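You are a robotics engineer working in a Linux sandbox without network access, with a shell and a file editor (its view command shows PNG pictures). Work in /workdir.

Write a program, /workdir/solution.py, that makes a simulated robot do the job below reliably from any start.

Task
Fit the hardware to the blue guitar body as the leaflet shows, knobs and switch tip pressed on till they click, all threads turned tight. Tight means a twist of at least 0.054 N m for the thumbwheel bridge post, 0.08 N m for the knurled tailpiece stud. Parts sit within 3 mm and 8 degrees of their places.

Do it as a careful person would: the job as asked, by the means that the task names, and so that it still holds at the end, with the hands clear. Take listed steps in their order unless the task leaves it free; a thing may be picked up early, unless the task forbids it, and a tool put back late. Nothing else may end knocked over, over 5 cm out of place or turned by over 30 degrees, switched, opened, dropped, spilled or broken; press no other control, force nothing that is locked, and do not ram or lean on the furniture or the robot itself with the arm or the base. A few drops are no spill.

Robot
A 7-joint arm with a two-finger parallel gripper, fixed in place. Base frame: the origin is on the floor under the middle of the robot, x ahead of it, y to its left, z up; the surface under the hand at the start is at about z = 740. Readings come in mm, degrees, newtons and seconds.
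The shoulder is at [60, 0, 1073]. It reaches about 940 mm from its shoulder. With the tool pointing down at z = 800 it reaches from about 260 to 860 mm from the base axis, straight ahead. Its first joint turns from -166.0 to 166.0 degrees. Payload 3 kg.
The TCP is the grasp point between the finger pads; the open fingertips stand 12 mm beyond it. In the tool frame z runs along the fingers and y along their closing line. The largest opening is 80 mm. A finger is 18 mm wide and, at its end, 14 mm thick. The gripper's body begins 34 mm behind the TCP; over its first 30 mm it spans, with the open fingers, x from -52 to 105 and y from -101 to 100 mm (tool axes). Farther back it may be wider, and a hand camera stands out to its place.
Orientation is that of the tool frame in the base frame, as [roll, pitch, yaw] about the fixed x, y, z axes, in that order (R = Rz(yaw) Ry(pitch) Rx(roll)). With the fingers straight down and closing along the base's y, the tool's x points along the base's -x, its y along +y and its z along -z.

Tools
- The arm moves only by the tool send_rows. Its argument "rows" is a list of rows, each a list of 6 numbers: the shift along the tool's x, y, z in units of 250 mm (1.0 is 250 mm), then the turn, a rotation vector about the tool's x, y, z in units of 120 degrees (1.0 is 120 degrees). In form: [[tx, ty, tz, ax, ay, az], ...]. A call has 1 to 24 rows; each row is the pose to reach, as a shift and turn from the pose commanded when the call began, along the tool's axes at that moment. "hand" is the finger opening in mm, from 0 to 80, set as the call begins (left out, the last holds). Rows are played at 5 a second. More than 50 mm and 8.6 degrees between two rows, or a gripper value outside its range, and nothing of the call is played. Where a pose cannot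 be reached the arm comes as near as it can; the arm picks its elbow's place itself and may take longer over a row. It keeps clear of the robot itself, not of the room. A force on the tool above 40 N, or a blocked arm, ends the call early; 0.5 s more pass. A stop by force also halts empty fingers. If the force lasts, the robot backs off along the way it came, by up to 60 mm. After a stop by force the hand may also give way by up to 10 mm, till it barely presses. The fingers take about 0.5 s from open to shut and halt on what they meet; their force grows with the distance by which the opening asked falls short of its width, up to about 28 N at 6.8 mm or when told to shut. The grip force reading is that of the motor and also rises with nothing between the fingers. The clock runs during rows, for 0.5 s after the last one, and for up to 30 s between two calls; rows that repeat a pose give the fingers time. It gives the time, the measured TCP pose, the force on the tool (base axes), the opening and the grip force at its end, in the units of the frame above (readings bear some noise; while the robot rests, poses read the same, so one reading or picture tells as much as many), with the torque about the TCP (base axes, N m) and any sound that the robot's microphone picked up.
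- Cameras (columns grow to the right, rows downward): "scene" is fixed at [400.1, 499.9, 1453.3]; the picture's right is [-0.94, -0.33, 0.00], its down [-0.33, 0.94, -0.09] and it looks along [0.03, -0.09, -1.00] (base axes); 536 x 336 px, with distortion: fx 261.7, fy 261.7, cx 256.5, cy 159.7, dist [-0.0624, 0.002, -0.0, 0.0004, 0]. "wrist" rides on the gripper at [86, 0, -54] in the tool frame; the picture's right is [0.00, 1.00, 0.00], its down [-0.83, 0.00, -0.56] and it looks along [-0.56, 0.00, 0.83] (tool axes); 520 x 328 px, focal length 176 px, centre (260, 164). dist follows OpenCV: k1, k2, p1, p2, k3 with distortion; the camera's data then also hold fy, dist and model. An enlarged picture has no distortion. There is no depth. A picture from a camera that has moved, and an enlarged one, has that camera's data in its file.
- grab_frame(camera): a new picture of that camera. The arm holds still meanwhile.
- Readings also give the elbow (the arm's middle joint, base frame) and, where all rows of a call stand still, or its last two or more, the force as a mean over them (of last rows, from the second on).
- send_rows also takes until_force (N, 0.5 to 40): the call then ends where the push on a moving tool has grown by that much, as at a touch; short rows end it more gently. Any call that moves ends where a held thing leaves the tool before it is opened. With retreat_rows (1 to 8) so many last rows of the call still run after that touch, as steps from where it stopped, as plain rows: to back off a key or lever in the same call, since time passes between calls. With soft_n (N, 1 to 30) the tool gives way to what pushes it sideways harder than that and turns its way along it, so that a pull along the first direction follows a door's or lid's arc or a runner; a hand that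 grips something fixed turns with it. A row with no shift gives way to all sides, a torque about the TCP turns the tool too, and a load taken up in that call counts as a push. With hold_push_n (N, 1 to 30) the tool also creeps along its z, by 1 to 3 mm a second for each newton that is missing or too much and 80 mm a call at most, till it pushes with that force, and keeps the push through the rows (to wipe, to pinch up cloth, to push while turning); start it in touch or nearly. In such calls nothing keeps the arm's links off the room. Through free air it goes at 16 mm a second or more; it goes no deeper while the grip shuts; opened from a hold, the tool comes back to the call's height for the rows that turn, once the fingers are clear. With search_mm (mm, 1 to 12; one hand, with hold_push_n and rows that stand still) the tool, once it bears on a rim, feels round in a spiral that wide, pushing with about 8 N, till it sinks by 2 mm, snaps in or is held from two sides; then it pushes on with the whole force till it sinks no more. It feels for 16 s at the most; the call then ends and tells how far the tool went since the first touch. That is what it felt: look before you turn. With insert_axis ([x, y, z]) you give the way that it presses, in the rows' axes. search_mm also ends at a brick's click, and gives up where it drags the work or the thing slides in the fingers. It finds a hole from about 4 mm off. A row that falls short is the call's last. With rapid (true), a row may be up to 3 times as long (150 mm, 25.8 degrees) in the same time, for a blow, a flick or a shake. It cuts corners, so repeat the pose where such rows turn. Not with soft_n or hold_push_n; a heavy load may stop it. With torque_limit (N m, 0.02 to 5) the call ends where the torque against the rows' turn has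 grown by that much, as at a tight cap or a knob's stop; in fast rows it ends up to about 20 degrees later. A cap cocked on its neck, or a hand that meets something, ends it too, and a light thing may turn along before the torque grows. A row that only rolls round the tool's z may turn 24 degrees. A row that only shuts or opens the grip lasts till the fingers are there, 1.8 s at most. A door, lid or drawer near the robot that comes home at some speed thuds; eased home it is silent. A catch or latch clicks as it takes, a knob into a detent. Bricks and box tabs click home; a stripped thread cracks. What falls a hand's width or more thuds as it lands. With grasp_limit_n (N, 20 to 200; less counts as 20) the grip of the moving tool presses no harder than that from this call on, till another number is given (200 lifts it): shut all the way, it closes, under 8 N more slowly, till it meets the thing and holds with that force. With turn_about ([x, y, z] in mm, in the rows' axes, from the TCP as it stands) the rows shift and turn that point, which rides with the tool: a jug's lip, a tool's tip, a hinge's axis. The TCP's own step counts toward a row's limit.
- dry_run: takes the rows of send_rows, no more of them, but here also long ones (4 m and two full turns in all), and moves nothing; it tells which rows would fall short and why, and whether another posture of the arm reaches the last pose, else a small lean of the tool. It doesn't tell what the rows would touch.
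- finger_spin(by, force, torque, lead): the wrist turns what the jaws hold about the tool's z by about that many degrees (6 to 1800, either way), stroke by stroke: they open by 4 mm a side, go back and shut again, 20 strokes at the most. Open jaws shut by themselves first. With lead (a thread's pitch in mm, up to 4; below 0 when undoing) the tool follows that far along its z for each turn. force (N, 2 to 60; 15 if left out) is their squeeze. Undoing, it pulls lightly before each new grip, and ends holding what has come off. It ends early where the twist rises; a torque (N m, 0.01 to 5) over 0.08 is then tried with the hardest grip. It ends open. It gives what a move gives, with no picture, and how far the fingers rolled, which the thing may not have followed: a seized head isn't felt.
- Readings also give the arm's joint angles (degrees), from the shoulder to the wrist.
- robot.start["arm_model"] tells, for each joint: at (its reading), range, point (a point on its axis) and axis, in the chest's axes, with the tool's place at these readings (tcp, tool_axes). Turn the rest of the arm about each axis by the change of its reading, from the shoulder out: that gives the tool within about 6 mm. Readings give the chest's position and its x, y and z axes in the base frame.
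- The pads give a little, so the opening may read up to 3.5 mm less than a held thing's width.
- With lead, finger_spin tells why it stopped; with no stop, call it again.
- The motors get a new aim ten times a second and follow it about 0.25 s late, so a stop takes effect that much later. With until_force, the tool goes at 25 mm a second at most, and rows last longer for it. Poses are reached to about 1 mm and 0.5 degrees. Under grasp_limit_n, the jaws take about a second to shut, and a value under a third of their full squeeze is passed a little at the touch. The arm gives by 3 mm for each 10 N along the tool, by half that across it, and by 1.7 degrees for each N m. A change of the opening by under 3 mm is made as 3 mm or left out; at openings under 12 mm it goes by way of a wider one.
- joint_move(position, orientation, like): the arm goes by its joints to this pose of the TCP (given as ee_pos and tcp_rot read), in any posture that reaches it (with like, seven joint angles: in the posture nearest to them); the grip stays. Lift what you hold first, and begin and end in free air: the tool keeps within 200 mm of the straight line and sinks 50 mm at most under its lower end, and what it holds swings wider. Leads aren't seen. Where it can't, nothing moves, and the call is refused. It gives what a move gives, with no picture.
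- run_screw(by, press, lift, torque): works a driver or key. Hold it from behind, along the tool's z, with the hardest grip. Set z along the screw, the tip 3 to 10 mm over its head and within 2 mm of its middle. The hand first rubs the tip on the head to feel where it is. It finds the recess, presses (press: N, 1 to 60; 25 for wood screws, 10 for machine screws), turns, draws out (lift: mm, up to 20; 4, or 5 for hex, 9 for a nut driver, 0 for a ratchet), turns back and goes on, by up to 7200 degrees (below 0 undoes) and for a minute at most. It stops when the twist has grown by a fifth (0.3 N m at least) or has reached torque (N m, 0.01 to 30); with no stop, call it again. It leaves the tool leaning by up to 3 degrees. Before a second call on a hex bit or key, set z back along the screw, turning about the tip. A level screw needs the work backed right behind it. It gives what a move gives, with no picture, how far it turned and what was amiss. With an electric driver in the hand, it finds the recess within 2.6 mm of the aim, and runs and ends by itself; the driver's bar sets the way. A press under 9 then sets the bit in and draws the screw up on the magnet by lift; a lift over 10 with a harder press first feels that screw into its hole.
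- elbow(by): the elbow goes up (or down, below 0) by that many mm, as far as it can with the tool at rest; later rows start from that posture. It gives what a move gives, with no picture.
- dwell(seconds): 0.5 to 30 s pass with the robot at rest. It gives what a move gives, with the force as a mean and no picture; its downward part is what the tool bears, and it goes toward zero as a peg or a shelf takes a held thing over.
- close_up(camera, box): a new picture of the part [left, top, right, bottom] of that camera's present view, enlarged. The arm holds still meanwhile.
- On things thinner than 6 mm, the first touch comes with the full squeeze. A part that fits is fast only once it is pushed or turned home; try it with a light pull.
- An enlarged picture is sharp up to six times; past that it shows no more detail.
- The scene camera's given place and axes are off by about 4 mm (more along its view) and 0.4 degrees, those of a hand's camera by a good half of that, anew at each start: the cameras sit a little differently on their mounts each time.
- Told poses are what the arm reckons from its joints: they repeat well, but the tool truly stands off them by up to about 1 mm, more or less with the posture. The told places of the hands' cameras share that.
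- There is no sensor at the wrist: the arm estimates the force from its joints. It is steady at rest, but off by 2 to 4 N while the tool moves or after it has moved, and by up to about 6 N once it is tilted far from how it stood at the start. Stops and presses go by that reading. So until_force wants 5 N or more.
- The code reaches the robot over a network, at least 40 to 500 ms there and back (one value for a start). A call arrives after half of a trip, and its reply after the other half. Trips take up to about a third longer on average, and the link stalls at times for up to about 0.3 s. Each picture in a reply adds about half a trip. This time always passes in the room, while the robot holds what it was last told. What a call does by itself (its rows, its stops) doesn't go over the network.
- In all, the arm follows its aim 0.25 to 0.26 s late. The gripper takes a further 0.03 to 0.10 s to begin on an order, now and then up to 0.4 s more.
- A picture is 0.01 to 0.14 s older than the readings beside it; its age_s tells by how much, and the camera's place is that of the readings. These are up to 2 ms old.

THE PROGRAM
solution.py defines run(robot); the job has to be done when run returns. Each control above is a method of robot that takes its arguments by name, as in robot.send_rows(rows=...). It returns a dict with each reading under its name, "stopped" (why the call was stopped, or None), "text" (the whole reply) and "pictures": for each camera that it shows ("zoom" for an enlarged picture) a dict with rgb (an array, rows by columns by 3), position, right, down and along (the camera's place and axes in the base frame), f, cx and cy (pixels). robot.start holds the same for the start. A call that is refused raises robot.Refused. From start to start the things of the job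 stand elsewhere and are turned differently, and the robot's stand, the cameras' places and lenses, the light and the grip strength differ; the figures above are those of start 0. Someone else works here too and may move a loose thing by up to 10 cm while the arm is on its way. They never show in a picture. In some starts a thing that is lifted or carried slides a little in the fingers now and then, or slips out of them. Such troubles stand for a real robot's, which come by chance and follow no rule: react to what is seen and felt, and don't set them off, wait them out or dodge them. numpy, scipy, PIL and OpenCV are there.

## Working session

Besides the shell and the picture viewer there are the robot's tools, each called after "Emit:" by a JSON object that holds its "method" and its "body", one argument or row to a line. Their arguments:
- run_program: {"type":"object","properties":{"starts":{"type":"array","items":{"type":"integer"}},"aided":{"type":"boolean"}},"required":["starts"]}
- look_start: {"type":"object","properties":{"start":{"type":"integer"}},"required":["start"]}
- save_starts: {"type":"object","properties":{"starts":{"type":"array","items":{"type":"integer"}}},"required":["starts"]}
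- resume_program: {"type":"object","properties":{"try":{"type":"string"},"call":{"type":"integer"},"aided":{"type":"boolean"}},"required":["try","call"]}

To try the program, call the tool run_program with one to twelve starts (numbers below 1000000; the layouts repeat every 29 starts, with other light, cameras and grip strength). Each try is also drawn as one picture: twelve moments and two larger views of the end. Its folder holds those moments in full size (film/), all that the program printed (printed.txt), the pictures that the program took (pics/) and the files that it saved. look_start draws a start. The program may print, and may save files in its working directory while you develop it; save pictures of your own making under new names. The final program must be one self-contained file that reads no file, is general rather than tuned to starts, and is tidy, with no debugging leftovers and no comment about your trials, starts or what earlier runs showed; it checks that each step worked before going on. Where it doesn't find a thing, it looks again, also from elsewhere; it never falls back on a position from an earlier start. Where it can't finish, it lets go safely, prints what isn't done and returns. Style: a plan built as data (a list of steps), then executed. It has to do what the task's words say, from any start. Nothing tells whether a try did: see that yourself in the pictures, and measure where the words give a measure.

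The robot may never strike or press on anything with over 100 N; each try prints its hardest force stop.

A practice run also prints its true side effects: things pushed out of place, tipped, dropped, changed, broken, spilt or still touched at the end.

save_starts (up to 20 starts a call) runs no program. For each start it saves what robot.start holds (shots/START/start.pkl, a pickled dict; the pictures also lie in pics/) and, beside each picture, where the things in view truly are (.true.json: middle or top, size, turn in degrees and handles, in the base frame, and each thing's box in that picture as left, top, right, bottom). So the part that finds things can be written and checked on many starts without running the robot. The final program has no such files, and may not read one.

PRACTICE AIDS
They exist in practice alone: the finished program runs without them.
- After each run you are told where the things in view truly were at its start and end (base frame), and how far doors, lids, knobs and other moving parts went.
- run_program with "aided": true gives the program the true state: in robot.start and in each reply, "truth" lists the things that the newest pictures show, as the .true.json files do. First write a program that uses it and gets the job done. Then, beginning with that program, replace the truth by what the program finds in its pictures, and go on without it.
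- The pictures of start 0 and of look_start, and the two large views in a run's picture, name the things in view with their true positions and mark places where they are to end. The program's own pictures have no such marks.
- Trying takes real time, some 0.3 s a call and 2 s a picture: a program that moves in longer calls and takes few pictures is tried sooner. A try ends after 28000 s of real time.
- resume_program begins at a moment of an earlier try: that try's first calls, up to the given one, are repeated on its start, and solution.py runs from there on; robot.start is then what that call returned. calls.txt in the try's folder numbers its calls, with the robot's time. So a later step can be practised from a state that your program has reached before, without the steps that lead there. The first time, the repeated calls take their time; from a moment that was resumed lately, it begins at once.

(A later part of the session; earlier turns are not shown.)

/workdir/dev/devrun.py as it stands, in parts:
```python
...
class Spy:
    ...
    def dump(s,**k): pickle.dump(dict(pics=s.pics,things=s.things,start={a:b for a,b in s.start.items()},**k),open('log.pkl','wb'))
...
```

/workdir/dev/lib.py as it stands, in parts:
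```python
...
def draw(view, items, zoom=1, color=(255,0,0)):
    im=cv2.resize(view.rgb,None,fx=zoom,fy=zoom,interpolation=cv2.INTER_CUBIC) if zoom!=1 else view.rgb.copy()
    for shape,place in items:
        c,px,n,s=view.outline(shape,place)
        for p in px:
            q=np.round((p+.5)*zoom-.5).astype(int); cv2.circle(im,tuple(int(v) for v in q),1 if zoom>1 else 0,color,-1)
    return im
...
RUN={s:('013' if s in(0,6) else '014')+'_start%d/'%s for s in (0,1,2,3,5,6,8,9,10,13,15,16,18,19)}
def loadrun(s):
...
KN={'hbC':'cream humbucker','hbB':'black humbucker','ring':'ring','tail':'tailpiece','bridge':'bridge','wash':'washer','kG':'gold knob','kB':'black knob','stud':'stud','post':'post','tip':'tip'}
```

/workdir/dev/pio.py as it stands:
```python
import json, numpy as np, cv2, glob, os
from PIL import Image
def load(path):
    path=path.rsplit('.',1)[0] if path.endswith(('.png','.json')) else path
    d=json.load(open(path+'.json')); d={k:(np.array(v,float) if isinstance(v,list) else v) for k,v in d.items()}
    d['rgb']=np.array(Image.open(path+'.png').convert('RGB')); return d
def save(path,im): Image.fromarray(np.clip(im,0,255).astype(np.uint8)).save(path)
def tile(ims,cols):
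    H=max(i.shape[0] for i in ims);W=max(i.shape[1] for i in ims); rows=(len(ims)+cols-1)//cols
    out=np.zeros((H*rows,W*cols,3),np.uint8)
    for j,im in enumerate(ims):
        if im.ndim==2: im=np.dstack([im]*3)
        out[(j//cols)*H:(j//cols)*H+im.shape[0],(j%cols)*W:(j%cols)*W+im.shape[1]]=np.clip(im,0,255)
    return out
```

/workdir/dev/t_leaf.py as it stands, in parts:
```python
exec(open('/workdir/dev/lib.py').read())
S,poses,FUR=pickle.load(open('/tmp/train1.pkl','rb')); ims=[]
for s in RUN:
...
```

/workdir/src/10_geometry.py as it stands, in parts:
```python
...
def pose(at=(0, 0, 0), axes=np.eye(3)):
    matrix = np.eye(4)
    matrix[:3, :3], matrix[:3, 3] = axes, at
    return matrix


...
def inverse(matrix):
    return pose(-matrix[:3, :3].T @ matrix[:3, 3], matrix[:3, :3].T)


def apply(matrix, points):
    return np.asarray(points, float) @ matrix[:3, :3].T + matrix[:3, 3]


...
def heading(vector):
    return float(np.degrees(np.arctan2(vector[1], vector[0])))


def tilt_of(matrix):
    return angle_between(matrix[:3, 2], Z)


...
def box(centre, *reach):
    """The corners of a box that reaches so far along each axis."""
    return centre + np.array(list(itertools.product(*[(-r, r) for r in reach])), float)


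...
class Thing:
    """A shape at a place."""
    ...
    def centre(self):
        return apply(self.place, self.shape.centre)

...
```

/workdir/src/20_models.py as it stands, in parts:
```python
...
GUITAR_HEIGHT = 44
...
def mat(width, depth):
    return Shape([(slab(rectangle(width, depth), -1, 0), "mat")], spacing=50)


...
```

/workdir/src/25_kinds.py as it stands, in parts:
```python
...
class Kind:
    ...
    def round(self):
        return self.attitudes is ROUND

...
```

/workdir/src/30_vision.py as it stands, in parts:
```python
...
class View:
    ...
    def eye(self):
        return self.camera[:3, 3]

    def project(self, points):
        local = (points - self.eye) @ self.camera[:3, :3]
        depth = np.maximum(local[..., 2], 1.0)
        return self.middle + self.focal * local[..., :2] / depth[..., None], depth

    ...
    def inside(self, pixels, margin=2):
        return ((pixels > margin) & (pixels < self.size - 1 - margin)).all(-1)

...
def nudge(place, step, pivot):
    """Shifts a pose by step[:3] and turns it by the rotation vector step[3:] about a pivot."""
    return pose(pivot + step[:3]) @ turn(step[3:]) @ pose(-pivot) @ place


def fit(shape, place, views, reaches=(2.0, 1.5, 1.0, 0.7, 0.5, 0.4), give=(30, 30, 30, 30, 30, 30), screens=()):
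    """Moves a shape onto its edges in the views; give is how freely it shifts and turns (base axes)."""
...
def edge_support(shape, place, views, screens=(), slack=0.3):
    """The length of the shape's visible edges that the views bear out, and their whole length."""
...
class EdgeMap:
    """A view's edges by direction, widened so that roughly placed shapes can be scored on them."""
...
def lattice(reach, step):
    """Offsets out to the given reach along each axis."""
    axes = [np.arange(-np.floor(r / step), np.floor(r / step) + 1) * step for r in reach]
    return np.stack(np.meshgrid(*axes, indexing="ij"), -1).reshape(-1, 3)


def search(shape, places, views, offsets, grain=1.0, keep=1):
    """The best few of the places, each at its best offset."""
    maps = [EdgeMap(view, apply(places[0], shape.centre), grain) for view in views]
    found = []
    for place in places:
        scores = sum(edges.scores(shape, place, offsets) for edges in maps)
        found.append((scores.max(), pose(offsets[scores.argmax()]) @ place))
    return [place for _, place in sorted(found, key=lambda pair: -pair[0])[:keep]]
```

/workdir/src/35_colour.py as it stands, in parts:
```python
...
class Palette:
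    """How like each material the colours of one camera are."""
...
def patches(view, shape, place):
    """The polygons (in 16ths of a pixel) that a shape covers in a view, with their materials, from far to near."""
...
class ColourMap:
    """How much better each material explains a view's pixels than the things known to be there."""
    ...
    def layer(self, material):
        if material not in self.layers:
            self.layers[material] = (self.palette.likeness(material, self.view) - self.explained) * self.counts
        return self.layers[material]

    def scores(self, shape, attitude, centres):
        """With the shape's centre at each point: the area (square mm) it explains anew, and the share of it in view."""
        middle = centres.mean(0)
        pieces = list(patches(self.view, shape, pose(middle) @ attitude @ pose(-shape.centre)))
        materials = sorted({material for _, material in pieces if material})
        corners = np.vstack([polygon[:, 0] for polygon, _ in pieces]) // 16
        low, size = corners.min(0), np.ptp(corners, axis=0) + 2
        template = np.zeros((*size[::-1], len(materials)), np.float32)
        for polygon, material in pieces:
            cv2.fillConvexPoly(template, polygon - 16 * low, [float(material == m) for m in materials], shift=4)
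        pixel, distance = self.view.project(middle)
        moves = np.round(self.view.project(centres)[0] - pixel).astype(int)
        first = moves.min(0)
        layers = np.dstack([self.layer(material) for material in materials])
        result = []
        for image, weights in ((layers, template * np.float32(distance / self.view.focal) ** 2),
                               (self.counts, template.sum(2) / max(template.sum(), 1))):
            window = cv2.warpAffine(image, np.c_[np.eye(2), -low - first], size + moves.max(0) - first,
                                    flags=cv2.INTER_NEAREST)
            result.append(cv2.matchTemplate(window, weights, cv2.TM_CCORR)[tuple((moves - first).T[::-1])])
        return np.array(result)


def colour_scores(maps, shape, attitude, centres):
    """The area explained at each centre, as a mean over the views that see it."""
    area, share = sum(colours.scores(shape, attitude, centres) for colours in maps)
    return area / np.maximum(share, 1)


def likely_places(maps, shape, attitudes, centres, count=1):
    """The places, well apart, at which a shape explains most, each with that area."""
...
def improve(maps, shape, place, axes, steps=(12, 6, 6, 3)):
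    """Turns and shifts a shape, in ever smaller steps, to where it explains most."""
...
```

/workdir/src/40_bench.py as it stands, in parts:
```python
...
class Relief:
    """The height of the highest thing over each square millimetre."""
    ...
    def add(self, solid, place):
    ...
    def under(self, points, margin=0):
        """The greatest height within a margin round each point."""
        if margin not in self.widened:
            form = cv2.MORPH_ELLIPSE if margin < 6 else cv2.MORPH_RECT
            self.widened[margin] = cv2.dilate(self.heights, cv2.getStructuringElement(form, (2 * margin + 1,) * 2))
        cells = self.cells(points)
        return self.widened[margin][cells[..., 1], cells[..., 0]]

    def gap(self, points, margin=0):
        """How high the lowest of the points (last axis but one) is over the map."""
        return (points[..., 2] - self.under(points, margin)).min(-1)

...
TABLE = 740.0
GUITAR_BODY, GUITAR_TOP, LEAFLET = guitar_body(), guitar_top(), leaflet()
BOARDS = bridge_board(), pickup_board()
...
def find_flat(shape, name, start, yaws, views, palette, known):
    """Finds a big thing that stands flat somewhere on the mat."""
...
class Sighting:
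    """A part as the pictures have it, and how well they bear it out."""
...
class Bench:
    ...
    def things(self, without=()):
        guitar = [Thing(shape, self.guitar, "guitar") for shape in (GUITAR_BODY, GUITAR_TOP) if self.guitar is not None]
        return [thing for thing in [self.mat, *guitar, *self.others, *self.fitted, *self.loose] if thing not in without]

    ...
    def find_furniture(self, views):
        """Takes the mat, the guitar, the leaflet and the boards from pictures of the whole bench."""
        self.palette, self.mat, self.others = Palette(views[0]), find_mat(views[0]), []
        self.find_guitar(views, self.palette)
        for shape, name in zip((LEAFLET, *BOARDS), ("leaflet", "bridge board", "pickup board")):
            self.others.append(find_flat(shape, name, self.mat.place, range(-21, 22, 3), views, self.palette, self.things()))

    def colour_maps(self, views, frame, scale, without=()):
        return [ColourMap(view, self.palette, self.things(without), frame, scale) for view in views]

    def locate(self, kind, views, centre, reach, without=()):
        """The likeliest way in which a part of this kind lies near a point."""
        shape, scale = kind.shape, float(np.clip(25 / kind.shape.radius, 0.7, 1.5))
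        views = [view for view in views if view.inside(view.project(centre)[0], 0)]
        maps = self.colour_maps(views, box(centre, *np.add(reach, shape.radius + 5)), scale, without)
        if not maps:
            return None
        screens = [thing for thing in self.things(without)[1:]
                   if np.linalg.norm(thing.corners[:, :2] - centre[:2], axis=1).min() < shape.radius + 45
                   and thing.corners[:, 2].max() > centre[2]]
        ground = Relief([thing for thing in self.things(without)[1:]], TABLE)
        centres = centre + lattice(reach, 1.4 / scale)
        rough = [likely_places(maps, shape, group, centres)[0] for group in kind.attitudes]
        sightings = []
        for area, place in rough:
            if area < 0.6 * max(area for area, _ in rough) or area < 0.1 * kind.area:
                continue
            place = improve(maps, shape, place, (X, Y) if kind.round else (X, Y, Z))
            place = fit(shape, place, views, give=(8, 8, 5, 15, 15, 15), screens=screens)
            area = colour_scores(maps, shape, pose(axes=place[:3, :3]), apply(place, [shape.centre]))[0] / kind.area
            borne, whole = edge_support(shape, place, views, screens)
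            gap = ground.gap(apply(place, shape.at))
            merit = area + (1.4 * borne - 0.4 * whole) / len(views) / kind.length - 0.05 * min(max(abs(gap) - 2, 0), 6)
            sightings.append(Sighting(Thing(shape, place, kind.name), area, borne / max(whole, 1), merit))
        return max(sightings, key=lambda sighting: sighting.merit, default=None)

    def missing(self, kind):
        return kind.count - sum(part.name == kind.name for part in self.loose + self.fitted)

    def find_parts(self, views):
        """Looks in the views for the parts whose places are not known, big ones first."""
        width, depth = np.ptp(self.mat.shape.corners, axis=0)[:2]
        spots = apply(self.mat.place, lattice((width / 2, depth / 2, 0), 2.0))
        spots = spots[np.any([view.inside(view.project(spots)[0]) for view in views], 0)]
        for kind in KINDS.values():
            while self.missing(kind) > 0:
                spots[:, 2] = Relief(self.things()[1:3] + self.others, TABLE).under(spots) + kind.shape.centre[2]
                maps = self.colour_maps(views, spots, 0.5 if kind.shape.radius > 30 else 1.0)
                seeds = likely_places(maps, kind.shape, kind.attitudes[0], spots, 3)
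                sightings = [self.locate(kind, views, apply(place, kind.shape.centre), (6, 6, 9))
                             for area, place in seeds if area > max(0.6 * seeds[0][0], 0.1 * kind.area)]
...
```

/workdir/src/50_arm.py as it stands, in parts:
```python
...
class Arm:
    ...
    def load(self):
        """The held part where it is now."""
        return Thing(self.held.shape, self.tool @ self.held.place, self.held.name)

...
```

View /tmp/o.png

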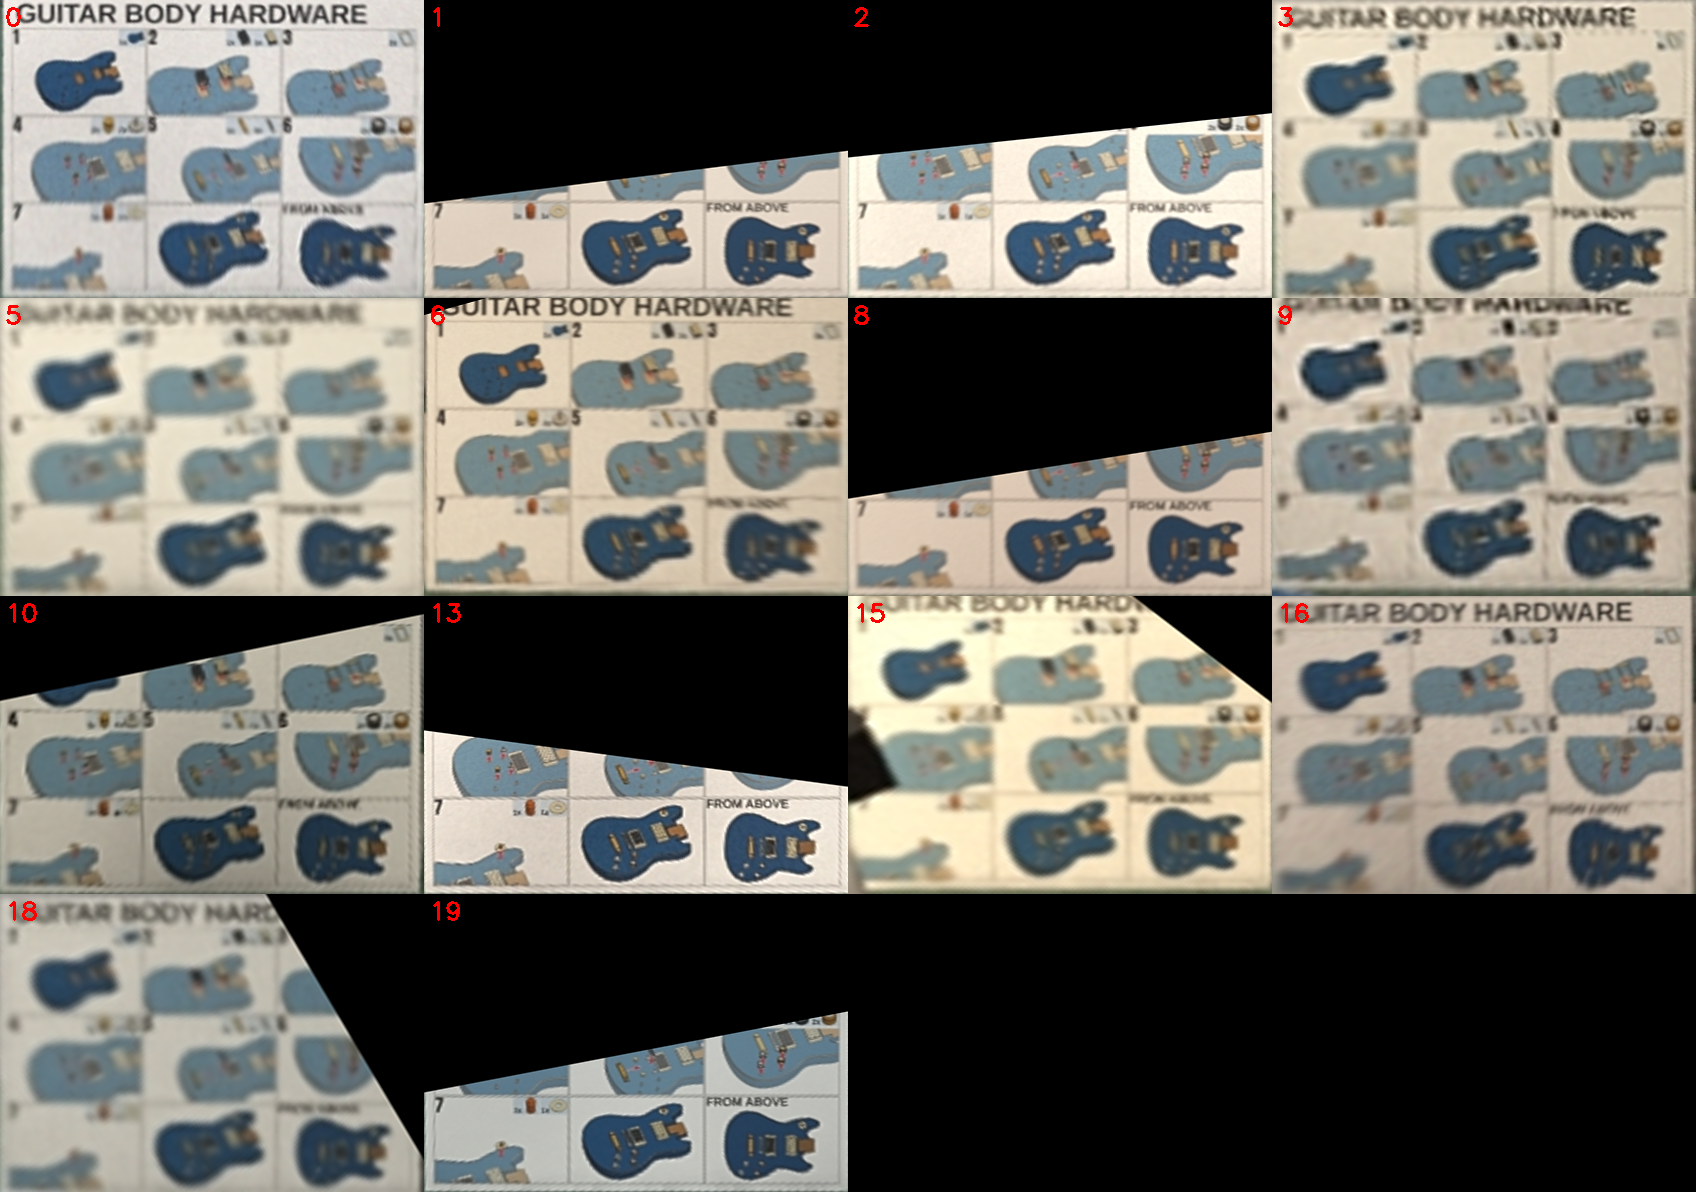

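```bash
cd /workdir; python - <<'EOF'
import re
p='src/40_bench.py'; s=open(p).read()
old=s[s.index('        for shape, name in zip((LEAFLET, *BOARDS)'):s.index('    def colour_maps')]
new='''        for shape, name in ((LEAFLET, "leaflet"), (BOARDS[1], "board"), (BOARDS[1], "board")):
            self.others.append(find_flat(shape, name, self.mat.place, range(-21, 22, 3), views, self.palette, self.things()))
        self.others[1:] = max(([Thing(shape, board.place, board.name) for shape, board in zip(shapes, self.others[1:])]
                               for shapes in (BOARDS, BOARDS[::-1])),
                              key=lambda boards: sum(edge_support(b.shape, b.place, views, slack=2)[0] for b in boards))

'''
open(p,'w').write(s.replace(old,new))
EOF
cat > dev/t_furn.py <<'EOF'
exec(open('/workdir/dev/lib.py').read())
S,poses,FUR=pickle.load(open('/tmp/train1.pkl','rb')); ims=[]; out={}
for s in RUN:
    D=loadrun(s); b=Bench(); t=time.time(); V=D['get']('over','half'); b.find_furniture(V)
    e=lambda P,Q:(int(np.linalg.norm(P[:2,3]-Q[:2,3]).round()),round(heading((inverse(Q)@P)[:3,0])))
    print(s,[e(t.place,FUR[s][1+BOARDS.index(t.shape)]) for t in b.others[1:]],[round(sum(edge_support(sh,t.place,V,slack=2)[0] for sh,t in zip(O,b.others[1:]))) for O in (BOARDS,BOARDS[::-1])],round(time.time()-t,1))
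    out[s]=(b.mat.place,np.ptp(b.mat.shape.corners,axis=0)[:2],b.guitar,[(t.place,t.name,BOARDS.index(t.shape) if t.name=='board' else -1) for t in b.others])
pickle.dump(out,open('/workdir/dev/furn.pkl','wb'))
EOF
python dev/t_furn.py; cp /tmp/train1.pkl dev/
```

```text
0 [(1, 0), (1, 0)] [4591, 3263] 5.0
1 [(1, 0), (0, 0)] [3307, 4383] 5.1
2 [(2, 0), (1, 0)] [4081, 2915] 5.3
3 [(1, 0), (1, 0)] [4632, 3266] 5.3
5 [(2, 0), (2, 0)] [4806, 3633] 5.3
6 [(1, 0), (2, 0)] [2970, 4051] 5.4
8 [(2, 0), (0, 0)] [4435, 3073] 5.4
9 [(2, 0), (2, 0)] [4228, 3012] 5.4
10 [(1, 0), (1, 0)] [3277, 4545] 5.5
13 [(2, -1), (3, 0)] [3420, 4929] 5.2
15 [(1, 0), (2, 0)] [3816, 5142] 5.6
16 [(0, 0), (1, 0)] [3583, 4706] 5.6
18 [(1, 0), (44, 1)] [4158, 3007] 5.7
19 [(1, 0), (1, 0)] [4565, 3121] 5.6
```

```bash
cd /workdir; cat >> dev/lib.py <<'EOF'
def loadbench(s,D):
    F=pickle.load(open('/workdir/dev/furn.pkl','rb'))[s]; b=Bench(); b.palette=Palette(D['get']('over')[0]); b.mat=Thing(mat(*F[1]),F[0]); b.guitar=F[2]
    b.others=[Thing(LEAFLET if k<0 else BOARDS[k],P,n) for P,n,k in F[3]]
    return b
def truths(D):
    return [t for t,_ in D['parts']]
def cmp(part,T):
    c=[(np.linalg.norm(part.centre-t['centre']),t) for t in T if KN[t['name']]==part.name]
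    if not c: return 999,None
    return min(c,key=lambda x:x[0])
EOF
cat > dev/t_find.py <<'EOF'
exec(open('/workdir/dev/lib.py').read())
for s in map(int,sys.argv[1:]):
    D=loadrun(s); b=loadbench(s,D); t0=time.time(); T=truths(D)
    b.find_parts(D['get']('tile1','tile-1'))
    print('start',s,len(b.loose),'of',len(T),round(time.time()-t0,1),[k.name for k in KINDS.values() if b.missing(k)])
    for g in b.log:
        d,t=cmp(g.part,T); print('  %-16s d=%5.1f tilt %3.0f/%s area %.2f edges %.2f merit %.2f'%(g.part.name,d,tilt_of(g.part.place),t and t['tilt'],g.area,g.edges,g.merit))
EOF
python dev/t_find.py 0 & python dev/t_find.py 1 > /tmp/b.txt; wait; cat /tmp/b.txt
```

```text
start 0 8 of 15 176.8 ['bridge', 'gold knob', 'black knob', 'stud', 'tip']
  cream humbucker  d=  2.4 tilt   5/0 area 0.83 edges 0.58 merit 1.24
  black humbucker  d=  2.4 tilt   2/0 area 0.72 edges 0.54 merit 1.08
  ring             d=  1.7 tilt  10/10 area 1.01 edges 0.71 merit 1.46
  ring             d=  0.8 tilt   1/0 area 0.90 edges 0.74 merit 1.42
  tailpiece        d=  1.4 tilt   3/0 area 0.64 edges 0.58 merit 0.98
  washer           d=  1.9 tilt   8/0 area 0.74 edges 0.81 merit 1.46
  post             d= 83.6 tilt 174/49 area 1.00 edges 0.56 merit 1.32
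  post             d= 58.1 tilt 177/0 area 1.03 edges 0.51 merit 1.32
start 1 9 of 15 79.3 ['gold knob', 'black knob', 'stud', 'tip']
  cream humbucker  d=  1.3 tilt   1/0 area 0.81 edges 0.56 merit 1.22
  black humbucker  d=  0.8 tilt  14/14 area 0.78 edges 0.54 merit 1.17
  ring             d=  1.3 tilt  11/11 area 0.98 edges 0.71 merit 1.54
  ring             d=  0.2 tilt   1/0 area 0.94 edges 0.78 merit 1.34
  tailpiece        d=  0.9 tilt   4/0 area 0.66 edges 0.54 merit 1.00
  bridge           d=  2.2 tilt  16/0 area 0.69 edges 0.55 merit 1.04
  washer           d=  0.5 tilt   4/0 area 0.76 edges 0.91 merit 1.62
  post             d= 63.7 tilt 177/0 area 1.04 edges 0.47 merit 1.28
  post             d= 84.0 tilt 176/0 area 1.01 edges 0.52 merit 1.27
```

```bash
cd /workdir; cat > dev/t_loc.py <<'EOF'
exec(open('/workdir/dev/lib.py').read())
import cProfile,pstats
s=int(sys.argv[1]); D=loadrun(s); b=loadbench(s,D); V=D['get']('tile1','tile-1'); ims=[]
pr=cProfile.Profile(); pr.enable()
for t,P in D['parts']:
    k=KINDS[KN[t['name']]]; c=np.array(t['centre']); out=''
    for W in (V,P):
        t0=time.time(); g=b.locate(k,W,c+[2,-2,1],(6,6,9))
        out+=' | d=%4.1f tilt %3.0f area %.2f edges %.2f merit %.2f %.1fs'%(np.linalg.norm(g.part.centre-c),tilt_of(g.part.place),g.area,g.edges,g.merit,time.time()-t0) if g else ' | none'
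    print('%-7s%4d'%(t['name'],t['tilt']),out)
    if g: ims.append(cv2.resize(draw(P[0],[(k.shape,g.part.place)]),None,fx=.6,fy=.6,interpolation=cv2.INTER_AREA))
pr.disable(); save('/tmp/o.png',tile(ims,4)); pstats.Stats(pr).sort_stats('cumtime').print_stats(18)
EOF
python dev/t_loc.py 0 2>&1 | cut -c1-150
```

```text
wash      0  | d= 1.9 tilt   8 area 0.74 edges 0.81 merit 1.39 0.6s | d= 2.1 tilt   1 area 0.68 edges 0.77 merit 1.30 0.6s
hbC       0  | d= 2.2 tilt   5 area 0.82 edges 0.60 merit 1.26 0.8s | d= 1.7 tilt   1 area 0.90 edges 0.55 merit 1.28 0.9s
hbB       0  | d= 2.4 tilt   2 area 0.71 edges 0.54 merit 1.08 0.9s | d= 1.6 tilt   1 area 0.81 edges 0.54 merit 1.20 0.9s
ring      0  | d= 0.8 tilt   1 area 0.91 edges 0.74 merit 1.43 0.2s | d= 1.1 tilt   1 area 0.85 edges 0.70 merit 1.37 0.3s
ring     10  | d= 1.6 tilt  10 area 1.03 edges 0.70 merit 1.56 0.2s | d= 1.4 tilt  10 area 0.96 edges 0.72 merit 1.56 0.2s
kG        0  | d= 2.4 tilt   4 area 0.68 edges 0.72 merit 1.25 0.4s | d= 1.5 tilt   1 area 0.87 edges 0.64 merit 1.37 0.5s
post      0  | d= 1.3 tilt   2 area 0.90 edges 0.68 merit 1.46 0.7s | d= 0.9 tilt   1 area 0.76 edges 0.58 merit 1.18 0.7s
stud      0  | d= 1.6 tilt   2 area 0.69 edges 0.66 merit 1.20 0.5s | d= 1.2 tilt   2 area 0.90 edges 0.61 merit 1.40 0.6s
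kB        0  | d= 1.6 tilt   1 area 0.49 edges 0.71 merit 0.99 0.8s | d= 2.3 tilt  17 area 0.53 edges 0.45 merit 0.74 0.6s
kG        0  | d= 1.9 tilt   1 area 0.62 edges 0.71 merit 1.14 0.6s | d= 1.5 tilt   1 area 0.87 edges 0.65 merit 1.38 0.5s
kB        0  | d= 5.3 tilt  27 area 0.58 edges 0.45 merit 0.75 0.8s | d= 1.6 tilt   0 area 0.52 edges 0.78 merit 1.22 0.6s
post     49  | d= 0.8 tilt  47 area 0.27 edges 0.38 merit 0.40 0.5s | d= 1.3 tilt  49 area 0.59 edges 0.65 merit 1.09 0.6s
stud      0  | d= 2.0 tilt   5 area 0.63 edges 0.75 merit 1.05 0.5s | d= 1.5 tilt   1 area 0.95 edges 0.71 merit 1.61 0.6s
tail      0  | d= 1.8 tilt   2 area 0.64 edges 0.57 merit 0.96 1.4s | d= 1.2 tilt   0 area 0.70 edges 0.52 merit 1.01 1.0s
bridge    0  | d=10.2 tilt  22 area 0.68 edges 0.40 merit 0.70 1.2s | d= 1.6 tilt  91 area 0.74 edges 0.31 merit 0.75 1.0s
         8116489 function calls in 19.882 seconds

   Ordered by: cumulative time
   List reduced from 232 to 18 due to restriction <18>

   ncalls  tottime  percall  cumtime  percall filename:lineno(function)
       30    0.008    0.000   19.810    0.660 /workdir/src/40_bench.py:146(locate)
     6248    0.027    0.000   13.501    0.002 /workdir/src/35_colour.py:112(colour_scores)
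     6248    0.026    0.000   13.474    0.002 {built-in method builtins.sum}
    19939    0.026    0.000   13.447    0.001 /workdir/src/35_colour.py:114(<genexpr>)
    13691    0.945    0.000   13.421    0.001 /workdir/src/35_colour.py:89(scores)
     1320    0.033    0.000   13.333    0.010 /workdir/src/35_colour.py:118(likely_places)
    27382    8.416    0.000    8.416    0.000 {matchTemplate}
      128    0.015    0.000    6.577    0.051 /workdir/src/35_colour.py:129(improve)
      128    0.149    0.001    4.702    0.037 /workdir/src/30_vision.py:120(fit)
     1925    0.136    0.000    4.223    0.002 /workdir/src/30_vision.py:88(match)
     1940    0.080    0.000    3.288    0.002 /workdir/src/30_vision.py:64(outline)
     6150    0.029    0.000    2.491    0.000 /workdir/src/10_geometry.py:173(hides)
    21615    0.838    0.000    2.458    0.000 /workdir/src/10_geometry.py:114(hides)
     1940    0.014    0.000    1.981    0.001 /workdir/src/30_vision.py:58(unscreened)
     5441    0.053    0.000    1.958    0.000 /workdir/src/10_geometry.py:203(hides)
   417547    1.890    0.000    1.890    0.000 {method 'reduce' of 'numpy.ufunc' objects}
    98540    0.714    0.000    1.623    0.000 /workdir/src/35_colour.py:50(patches)
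```

View /tmp/o.png

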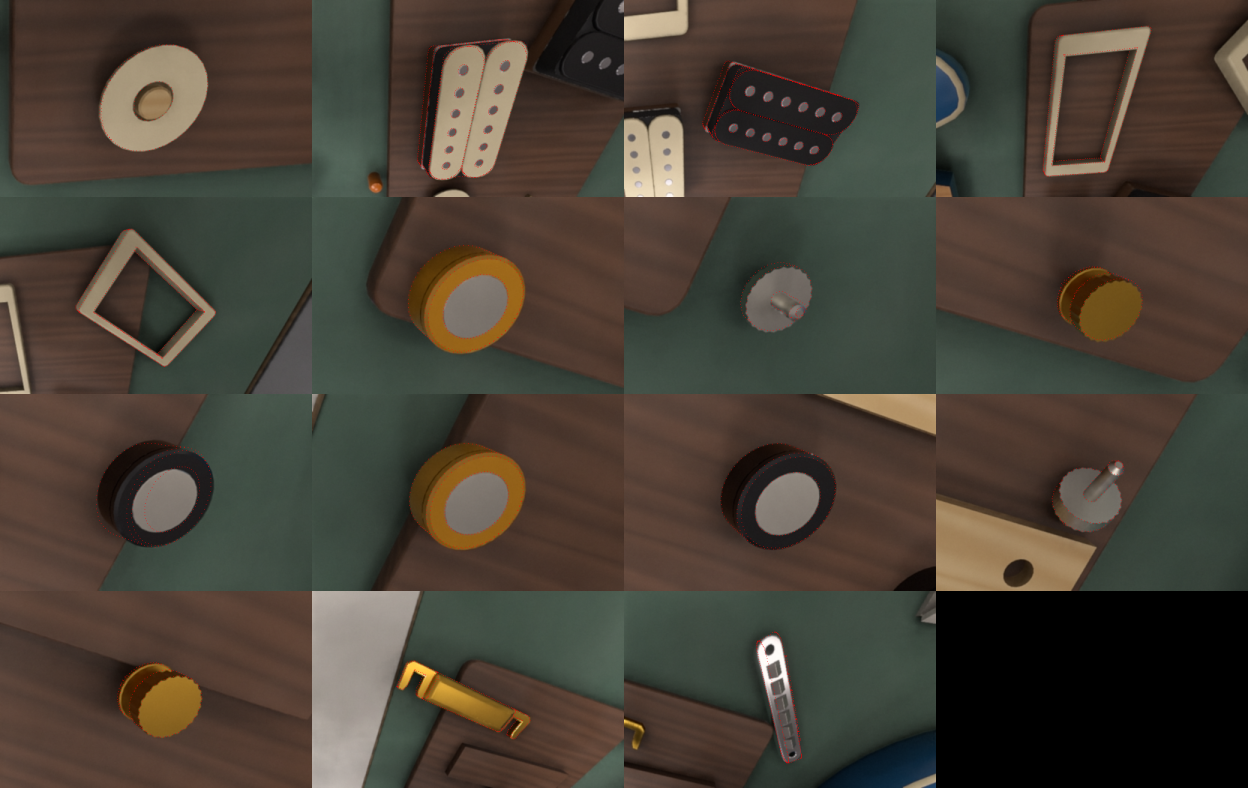

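```bash
cd /workdir; python - <<'EOF'
p='src/35_colour.py'; s=open(p).read()
old=s[s.index('    def scores(self, shape, attitude, centres):'):s.index('def colour_scores')]
new='''    def scores(self, shape, attitude, centres):
        """With the shape's centre at each point: the area (square mm) it explains anew, and the share of it in view."""
        result = np.zeros((2, len(centres)))
        pixels = self.view.project(centres)[0]
        seen = self.view.inside(pixels, -1)
        if not seen.any():
            return result
        middle = centres[seen].mean(0)
        pieces = list(patches(self.view, shape, pose(middle) @ attitude @ pose(-shape.centre)))
        materials = sorted({material for _, material in pieces if material})
        corners = np.vstack([polygon[:, 0] for polygon, _ in pieces]) // 16
        low, size = corners.min(0), np.ptp(corners, axis=0) + 2
        template = np.zeros((*size[::-1], len(materials)), np.float32)
        for polygon, material in pieces:
            cv2.fillConvexPoly(template, polygon - 16 * low, [float(material == m) for m in materials], shift=4)
        pixel, distance = self.view.project(middle)
        moves = np.round(pixels[seen] - pixel).astype(int)
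        first = moves.min(0)

        def overlap(image, weights):
            window = cv2.warpAffine(image, np.c_[np.eye(2), -low - first], size + moves.max(0) - first,
                                    flags=cv2.INTER_NEAREST)
            return cv2.matchTemplate(window, weights, cv2.TM_CCORR)[tuple((moves - first).T[::-1])]

        result[0, seen] = sum(overlap(self.layer(material), template[..., k]) for k, material in enumerate(materials))
        result[1, seen] = overlap(self.counts, template.sum(2)) / max(template.sum(), 1)
        return result * [[(distance / self.view.focal) ** 2], [1]]


'''
open(p,'w').write(s.replace(old,new))
p='src/40_bench.py'; s=open(p).read()
old=s[s.index('    def colour_maps'):]
new='''    def locate(self, kind, views, centre, reach, without=()):
        """The likeliest way in which a part of this kind lies near a point."""
        shape, scale = kind.shape, float(np.clip(25 / kind.shape.radius, 0.7, 1.5))
        views = [view for view in views if view.inside(view.project(centre)[0], 0)]
        if not views:
            return None
        known, frame = self.things(without), box(centre, *np.add(reach, shape.radius + 5))
        maps = [ColourMap(view, self.palette, known, frame, scale) for view in views]
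        screens = [thing for thing in known[1:] if thing.corners[:, 2].max() > centre[2]
                   and np.linalg.norm(thing.corners[:, :2] - centre[:2], axis=1).min() < shape.radius + 45]
        ground = Relief(known[1:], TABLE)
        rough = [likely_places(maps, shape, group, centre + lattice(reach, 1.4 / scale))[0] for group in kind.attitudes]

        def sighting(start, give):
            place = fit(shape, start, views, give=give, screens=screens)
            area = colour_scores(maps, shape, pose(axes=place[:3, :3]), apply(place, [shape.centre]))[0] / kind.area
            borne, whole = edge_support(shape, place, views, screens)
            astray = np.clip(abs(ground.gap(apply(place, shape.at))) - 2, 0, 6)
            merit = area + (1.4 * borne - 0.4 * whole) / len(views) / kind.length - 0.05 * astray
            return Sighting(Thing(shape, place, kind.name), area, borne / max(whole, 1), merit)

        sightings, edges = [], [EdgeMap(view, centre, 0.8) for view in views]
        for k, (area, place) in enumerate(rough):
            if area < 0.6 * max(area for area, _ in rough) or area < 0.1 * kind.area:
                continue
            middle = apply(place, shape.centre)
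            turns = [nudge(place, np.array([0, 0, 0, 0, 0, yaw]), middle) for yaw in ([0] if kind.round else range(-4, 5, 2))]
            starts = [search(shape, turns, edges, lattice((3, 3, 6), 0.75))]
            starts.append(improve(maps, shape, place, (X, Y) if kind.round else (X, Y, Z)))
            sightings += [sighting(start, (8, 8, 5, 15, 15, 15)) for start in starts]
        return max(sightings, key=lambda sighting: sighting.merit, default=None)

    def missing(self, kind):
        return kind.count - sum(part.name == kind.name for part in self.loose + self.fitted)

    def find_parts(self, views):
        """Looks in the views for the parts whose places are not known, big ones first."""
        width, depth = np.ptp(self.mat.shape.corners, axis=0)[:2]
        spots = apply(self.mat.place, lattice((width / 2, depth / 2, 0), 2.0))
        spots[:, 2] = Relief(self.things(self.loose + self.fitted)[1:], TABLE).under(spots)
        spots = spots[spots[:, 2] < TABLE + GUITAR_HEIGHT + 3]
        frames = [spots[view.inside(view.project(spots)[0])] for view in views]
        for kind in KINDS.values():
            if self.missing(kind) <= 0:
                continue
            maps = [ColourMap(view, self.palette, self.things(), frame, 0.5 if kind.shape.radius > 30 else 1.0)
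                    for view, frame in zip(views, frames) if len(frame) > 100]
            seeds = likely_places(maps, kind.shape, kind.attitudes[0], spots + kind.shape.centre[2] * Z, kind.count + 3)
            sightings = [self.locate(kind, views, apply(place, kind.shape.centre), (6, 6, 9))
                         for area, place in seeds if area > max(0.4 * seeds[0][0], 0.1 * kind.area)]
            self.log.append((kind,seeds,sightings))
            for sighting in sorted(filter(None, sightings), key=lambda sighting: -sighting.merit):
                apart = all(np.linalg.norm(part.centre - sighting.part.centre) > 10 for part in self.loose)
                if sighting.sure and apart and self.missing(kind) > 0:
                    self.loose.append(sighting.part)
'''
open(p,'w').write(s.replace(old,new))
p='src/30_vision.py'; s=open(p).read()
old=s[s.index('def search('):]
new='''def search(shape, places, edge_maps, offsets):
    """The best of the places, at its best offset."""
    scores = np.array([sum(edges.scores(shape, place, offsets) for edges in edge_maps) for place in places])
    which, offset = np.unravel_index(scores.argmax(), scores.shape)
    return pose(offsets[offset]) @ places[which]
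'''
open(p,'w').write(s.replace(old,new))
EOF
cat > dev/t_find.py <<'EOF'
exec(open('/workdir/dev/lib.py').read())
cv2.setNumThreads(1)
for s in map(int,sys.argv[1:]):
    D=loadrun(s); b=loadbench(s,D); t0=time.time(); T=truths(D)
    b.find_parts(D['get']('tile1','tile-1'))
    print('start',s,len(b.loose),'of',len(T),round(time.time()-t0,1),[k.name for k in KINDS.values() if b.missing(k)])
    for k,seeds,G in b.log:
        out=''
        for (a,_),g in zip(seeds,G):
            if not g: continue
            d,t=cmp(g.part,T); out+=' |%s%.0f t%.0f/%s s%.2f a%.2f e%.2f m%.2f'%('*' if g.part in b.loose else ' ',d,tilt_of(g.part.place),t and round(t['tilt']),a/k.area,g.area,g.edges,g.merit)
        print('  %-8s'%k.name[:8],out)
EOF
export OMP_NUM_THREADS=1; python dev/t_find.py 0 & python dev/t_find.py 1 > /tmp/b.txt; wait; cat /tmp/b.txt
```

```text
start 0 15 of 15 44.7 ['post']
  cream hu  | 3 t5/0 s0.78 a0.82 e0.60 m1.28 |*2 t5/0 s0.35 a0.83 e0.61 m1.30 | 2 t5/0 s0.31 a0.83 e0.60 m1.26
  black hu  | 2 t2/0 s0.68 a0.72 e0.54 m1.09 | 2 t2/0 s0.35 a0.72 e0.54 m1.08 |*2 t2/0 s0.29 a0.72 e0.54 m1.09
  ring      |*1 t1/0 s0.91 a0.90 e0.74 m1.42 |*2 t10/10 s0.75 a1.01 e0.71 m1.46
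  tailpiec  |*1 t1/0 s0.61 a0.64 e0.57 m0.95 | 15 t8/0 s0.51 a0.59 e0.23 m0.52 | 2 t99/0 s0.27 a0.54 e0.36 m0.62
  bridge    | 2 t2/0 s0.63 a0.68 e0.55 m0.98 | 7 t158/0 s0.39 a0.74 e0.51 m0.68 |*3 t178/0 s0.28 a0.79 e0.77 m1.01 | 168 t165/0 s0.26 a1.04 e0.30 m0.75
  washer    |*2 t8/0 s0.75 a0.74 e0.81 m1.46
  gold kno  |*2 t4/0 s0.56 a0.68 e0.72 m1.25 |*2 t1/0 s0.53 a0.62 e0.71 m1.15
  black kn  |*1 t2/0 s0.50 a0.57 e0.61 m0.94 |*2 t1/0 s0.46 a0.49 e0.71 m0.99
  stud      |*2 t2/0 s0.55 a0.69 e0.67 m1.20 |*2 t5/0 s0.52 a0.63 e0.75 m1.11
  post      |*1 t2/0 s0.83 a0.90 e0.67 m1.45 | 569 t157/49 s0.40 a1.08 e0.11 m0.55 | 292 t162/49 s0.38 a1.06 e0.14 m0.57 | 277 t162/49 s0.37 a1.04 e0.13 m0.58 | 311 t161/49 s0.36 a1.08 e0.12 m0.57
  tip       |*999 t1/None s0.35 a0.48 e0.76 m1.15
start 1 16 of 15 39.9 []
  cream hu  | 1 t1/0 s0.75 a0.81 e0.56 m1.22 |*1 t1/0 s0.34 a0.81 e0.56 m1.22 | 2 t6/0 s0.33 a0.81 e0.55 m1.10
  black hu  |*1 t14/14 s0.66 a0.78 e0.54 m1.17
  ring      |*0 t1/0 s0.92 a0.94 e0.78 m1.34 |*1 t11/11 s0.85 a0.98 e0.71 m1.54
  tailpiec  |*1 t4/0 s0.60 a0.65 e0.54 m0.99 | 13 t82/0 s0.25 a0.45 e0.30 m0.24
  bridge    |*1 t5/0 s0.70 a0.66 e0.67 m1.17 | 4 t176/0 s0.37 a0.71 e0.76 m0.83
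  washer    |*0 t4/0 s0.75 a0.76 e0.90 m1.62
  gold kno  |*1 t4/0 s0.63 a0.71 e0.75 m1.32 |*1 t1/0 s0.59 a0.76 e0.78 m1.40
  black kn  |*1 t1/0 s0.56 a0.56 e0.70 m1.05 |*1 t1/0 s0.40 a0.50 e0.70 m0.77
  stud      |*1 t1/0 s0.54 a0.76 e0.72 m1.30 |*4 t15/0 s0.49 a0.53 e0.70 m1.05 | 156 t23/0 s0.39 a0.54 e0.59 m0.77
  post      |*0 t3/0 s0.89 a0.90 e0.77 m1.58 |*1 t117/120 s0.42 a0.60 e0.52 m0.94
  tip       |*999 t1/None s0.37 a0.48 e0.83 m1.25
```

```bash
cd /workdir; cat > dev/t_find.py <<'EOF'
exec(open('/workdir/dev/lib.py').read())
cv2.setNumThreads(1)
for s in map(int,sys.argv[1:]):
    D=loadrun(s); b=loadbench(s,D); t0=time.time(); T=truths(D)
    b.find_parts(D['get']('tile1','tile-1'))
    print('start',s,len(b.loose),'of',len(T),round(time.time()-t0,1),[k.name for k in KINDS.values() if b.missing(k)])
    pickle.dump([(p.name,p.place) for p in b.loose],open(f'/tmp/loose{s}.pkl','wb'))
    for k,seeds,G in b.log:
        out=''; bad=b.missing(k)
        for (a,_),g in zip(seeds,G):
            if not g: continue
            d,t=cmp(g.part,T); out+=' |%s%.0f t%.0f/%s s%.2f a%.2f e%.2f m%.2f'%('*' if g.part in b.loose else ' ',d,tilt_of(g.part.place),t and round(t['tilt']),a/k.area,g.area,g.edges,g.merit)
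            if g.part in b.loose and t and (d>5 or abs(tilt_of(g.part.place)-t['tilt'])>20): bad=True
        if bad: print('  %-8s'%k.name[:8],out)
EOF
export OMP_NUM_THREADS=1; python dev/t_find.py 2 3 5 6 8 9 > /tmp/a.txt & python dev/t_find.py 10 13 15 16 18 19 > /tmp/b.txt; wait; cat /tmp/a.txt /tmp/b.txt
```

```text
start 2 15 of 15 44.4 ['black knob']
  black kn  |*1 t27/29 s0.31 a0.50 e0.77 m1.14
start 3 16 of 15 39.4 []
start 5 14 of 16 45.3 ['gold knob', 'post']
  gold kno  |*1 t2/0 s0.54 a0.64 e0.74 m1.25
  post      |*0 t2/0 s0.79 a0.92 e0.80 m1.56 | 503 t155/120 s0.62 a1.11 e0.13 m0.65 | 508 t153/120 s0.60 a1.10 e0.11 m0.57 | 519 t34/120 s0.58 a1.09 e0.14 m0.63 | 69 t172/0 s0.56 a0.72 e0.18 m0.28
start 6 16 of 15 47.2 []
  post      |*1 t0/0 s0.92 a0.94 e0.74 m1.58 |*3 t171/0 s0.82 a0.92 e0.77 m1.31 | 723 t36/0 s0.52 a1.17 e0.20 m0.80 | 448 t160/0 s0.48 a1.13 e0.13 m0.63 | 409 t159/0 s0.43 a1.09 e0.18 m0.67
start 8 15 of 15 41.9 ['gold knob']
  bridge    | 33 t103/11 s0.66 a0.73 e0.27 m0.72 |*11 t10/11 s0.58 a0.67 e0.42 m0.80 | 5 t80/11 s0.44 a0.73 e0.34 m0.79
  gold kno  |*1 t21/23 s0.49 a0.73 e0.76 m1.38
start 9 15 of 15 41.3 ['black knob']
  black kn  |*2 t2/0 s0.51 a0.60 e0.66 m1.02
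start 10 12 of 15 57.1 ['black knob', 'stud', 'post']
  bridge    | 125 t119/30 s1.04 a1.15 e0.29 m1.09 | 123 t126/30 s1.03 a1.15 e0.29 m1.05 |*80 t158/30 s1.03 a1.04 e0.44 m0.84 | 72 t140/30 s1.00 a1.06 e0.30 m0.77
  black kn  | 142 t51/0 s0.63 a0.66 e0.12 m0.16 |*2 t1/0 s0.53 a0.56 e0.67 m1.06 | 73 t39/0 s0.52 a0.49 e0.09 m0.05 | 104 t59/0 s0.52 a0.62 e0.08 m0.05 | 73 t61/0 s0.50 a0.62 e0.08 m0.05
  stud      |*2 t1/0 s0.66 a0.81 e0.67 m1.36 | 320 t34/0 s0.63 a0.78 e0.03 m0.27 | 327 t54/0 s0.62 a0.69 e0.12 m0.42 | 206 t9/0 s0.57 a0.60 e0.12 m0.25 | 216 t27/0 s0.57 a0.72 e0.11 m0.16
  post      | 248 t160/0 s1.08 a1.05 e0.12 m0.73 | 240 t128/0 s1.08 a1.05 e0.08 m0.75 | 163 t53/0 s1.05 a1.04 e0.08 m0.73 | 162 t42/0 s1.05 a1.06 e0.07 m0.86 | 171 t126/0 s1.05 a1.04 e0.08 m0.62
start 13 16 of 15 42.0 []
  post      |*2 t1/0 s0.81 a0.90 e0.72 m1.52 | 147 t163/120 s0.53 a1.05 e0.13 m0.54 |*847 t160/0 s0.51 a0.26 e0.32 m0.31 | 778 t150/0 s0.50 a0.48 e0.17 m0.27 | 128 t16/120 s0.50 a1.00 e0.16 m0.57
start 15 15 of 16 39.4 ['post']
  stud      | 112 t16/0 s0.64 a0.70 e0.49 m0.94 | 10 t172/0 s0.60 a0.61 e0.51 m0.99 |*164 t26/0 s0.59 a0.67 e0.63 m1.10 |*2 t179/180 s0.29 a0.54 e0.74 m1.49
  post      |*2 t3/0 s0.91 a0.92 e0.82 m1.58
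start 16 14 of 16 39.1 ['stud', 'post']
  stud      |*1 t2/0 s0.41 a0.53 e0.70 m1.08
  post      |*1 t1/0 s0.88 a0.93 e0.81 m1.67
start 18 15 of 15 39.6 ['post']
  stud      |*8 t179/0 s0.67 a0.67 e0.47 m1.05 |*8 t180/0 s0.49 a0.56 e0.55 m1.06
  post      |*0 t1/0 s0.88 a1.01 e0.79 m1.72 | 411 t153/0 s0.67 a1.06 e0.17 m0.64 | 444 t152/0 s0.64 a1.18 e0.12 m0.66 | 426 t161/0 s0.51 a1.12 e0.14 m0.64 | 445 t152/0 s0.50 a1.16 e0.12 m0.69
start 19 15 of 15 38.9 ['post']
  post      | 135 t126/49 s0.49 a0.62 e0.11 m0.28 |*1 t121/120 s0.44 a0.57 e0.43 m0.77 | 175 t110/120 s0.42 a0.56 e0.23 m0.25 | 135 t127/49 s0.40 a0.61 e0.11 m0.22 | 176 t115/120 s0.39 a0.46 e0.22 m0.38
```

```bash
cd /workdir; cat > dev/t_show.py <<'EOF'
exec(open('/workdir/dev/lib.py').read())
ims=[]
for a in sys.argv[1:]:
    s,n,tl=a.split(':'); D=loadrun(int(s)); V=D['get']('tile1','tile-1')
    t,P=min([(t,P) for t,P in D['parts'] if t['name']==n],key=lambda tp:abs(tp[0]['tilt']-float(tl))); c=np.array(t['centre'])
    W=sorted([v for v in V if v.inside(v.project(c)[0])],key=lambda v:np.linalg.norm(v.project(c)[0]-v.size/2))
    row=[]
    for v in W[:2]:
        p=v.project(c)[0]; row.append(cv2.resize(cv2.getRectSubPix(v.rgb,(100,82),tuple(map(float,p))),None,fx=2,fy=2,interpolation=cv2.INTER_CUBIC))
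    row+=[row[0]*0]*(2-len(row)); im=np.hstack(row+[cv2.resize(v.rgb,(260,164),interpolation=cv2.INTER_AREA) for v in P]); cv2.putText(im,f"{a} {len(W)}",(3,14),0,.5,(255,255,0)); ims.append(im)
save('/tmp/o.png',tile(ims,2))
EOF
python dev/t_show.py 2:kB:85 5:kG:85 5:post:120 8:kG:85 9:kB:85 10:bridge:30 10:post:0 13:post:120 15:stud:0 15:post:90 16:stud:90 16:post:49 18:stud:0 18:post:90 19:post:49 8:bridge:11
```

```text
(no output)
```

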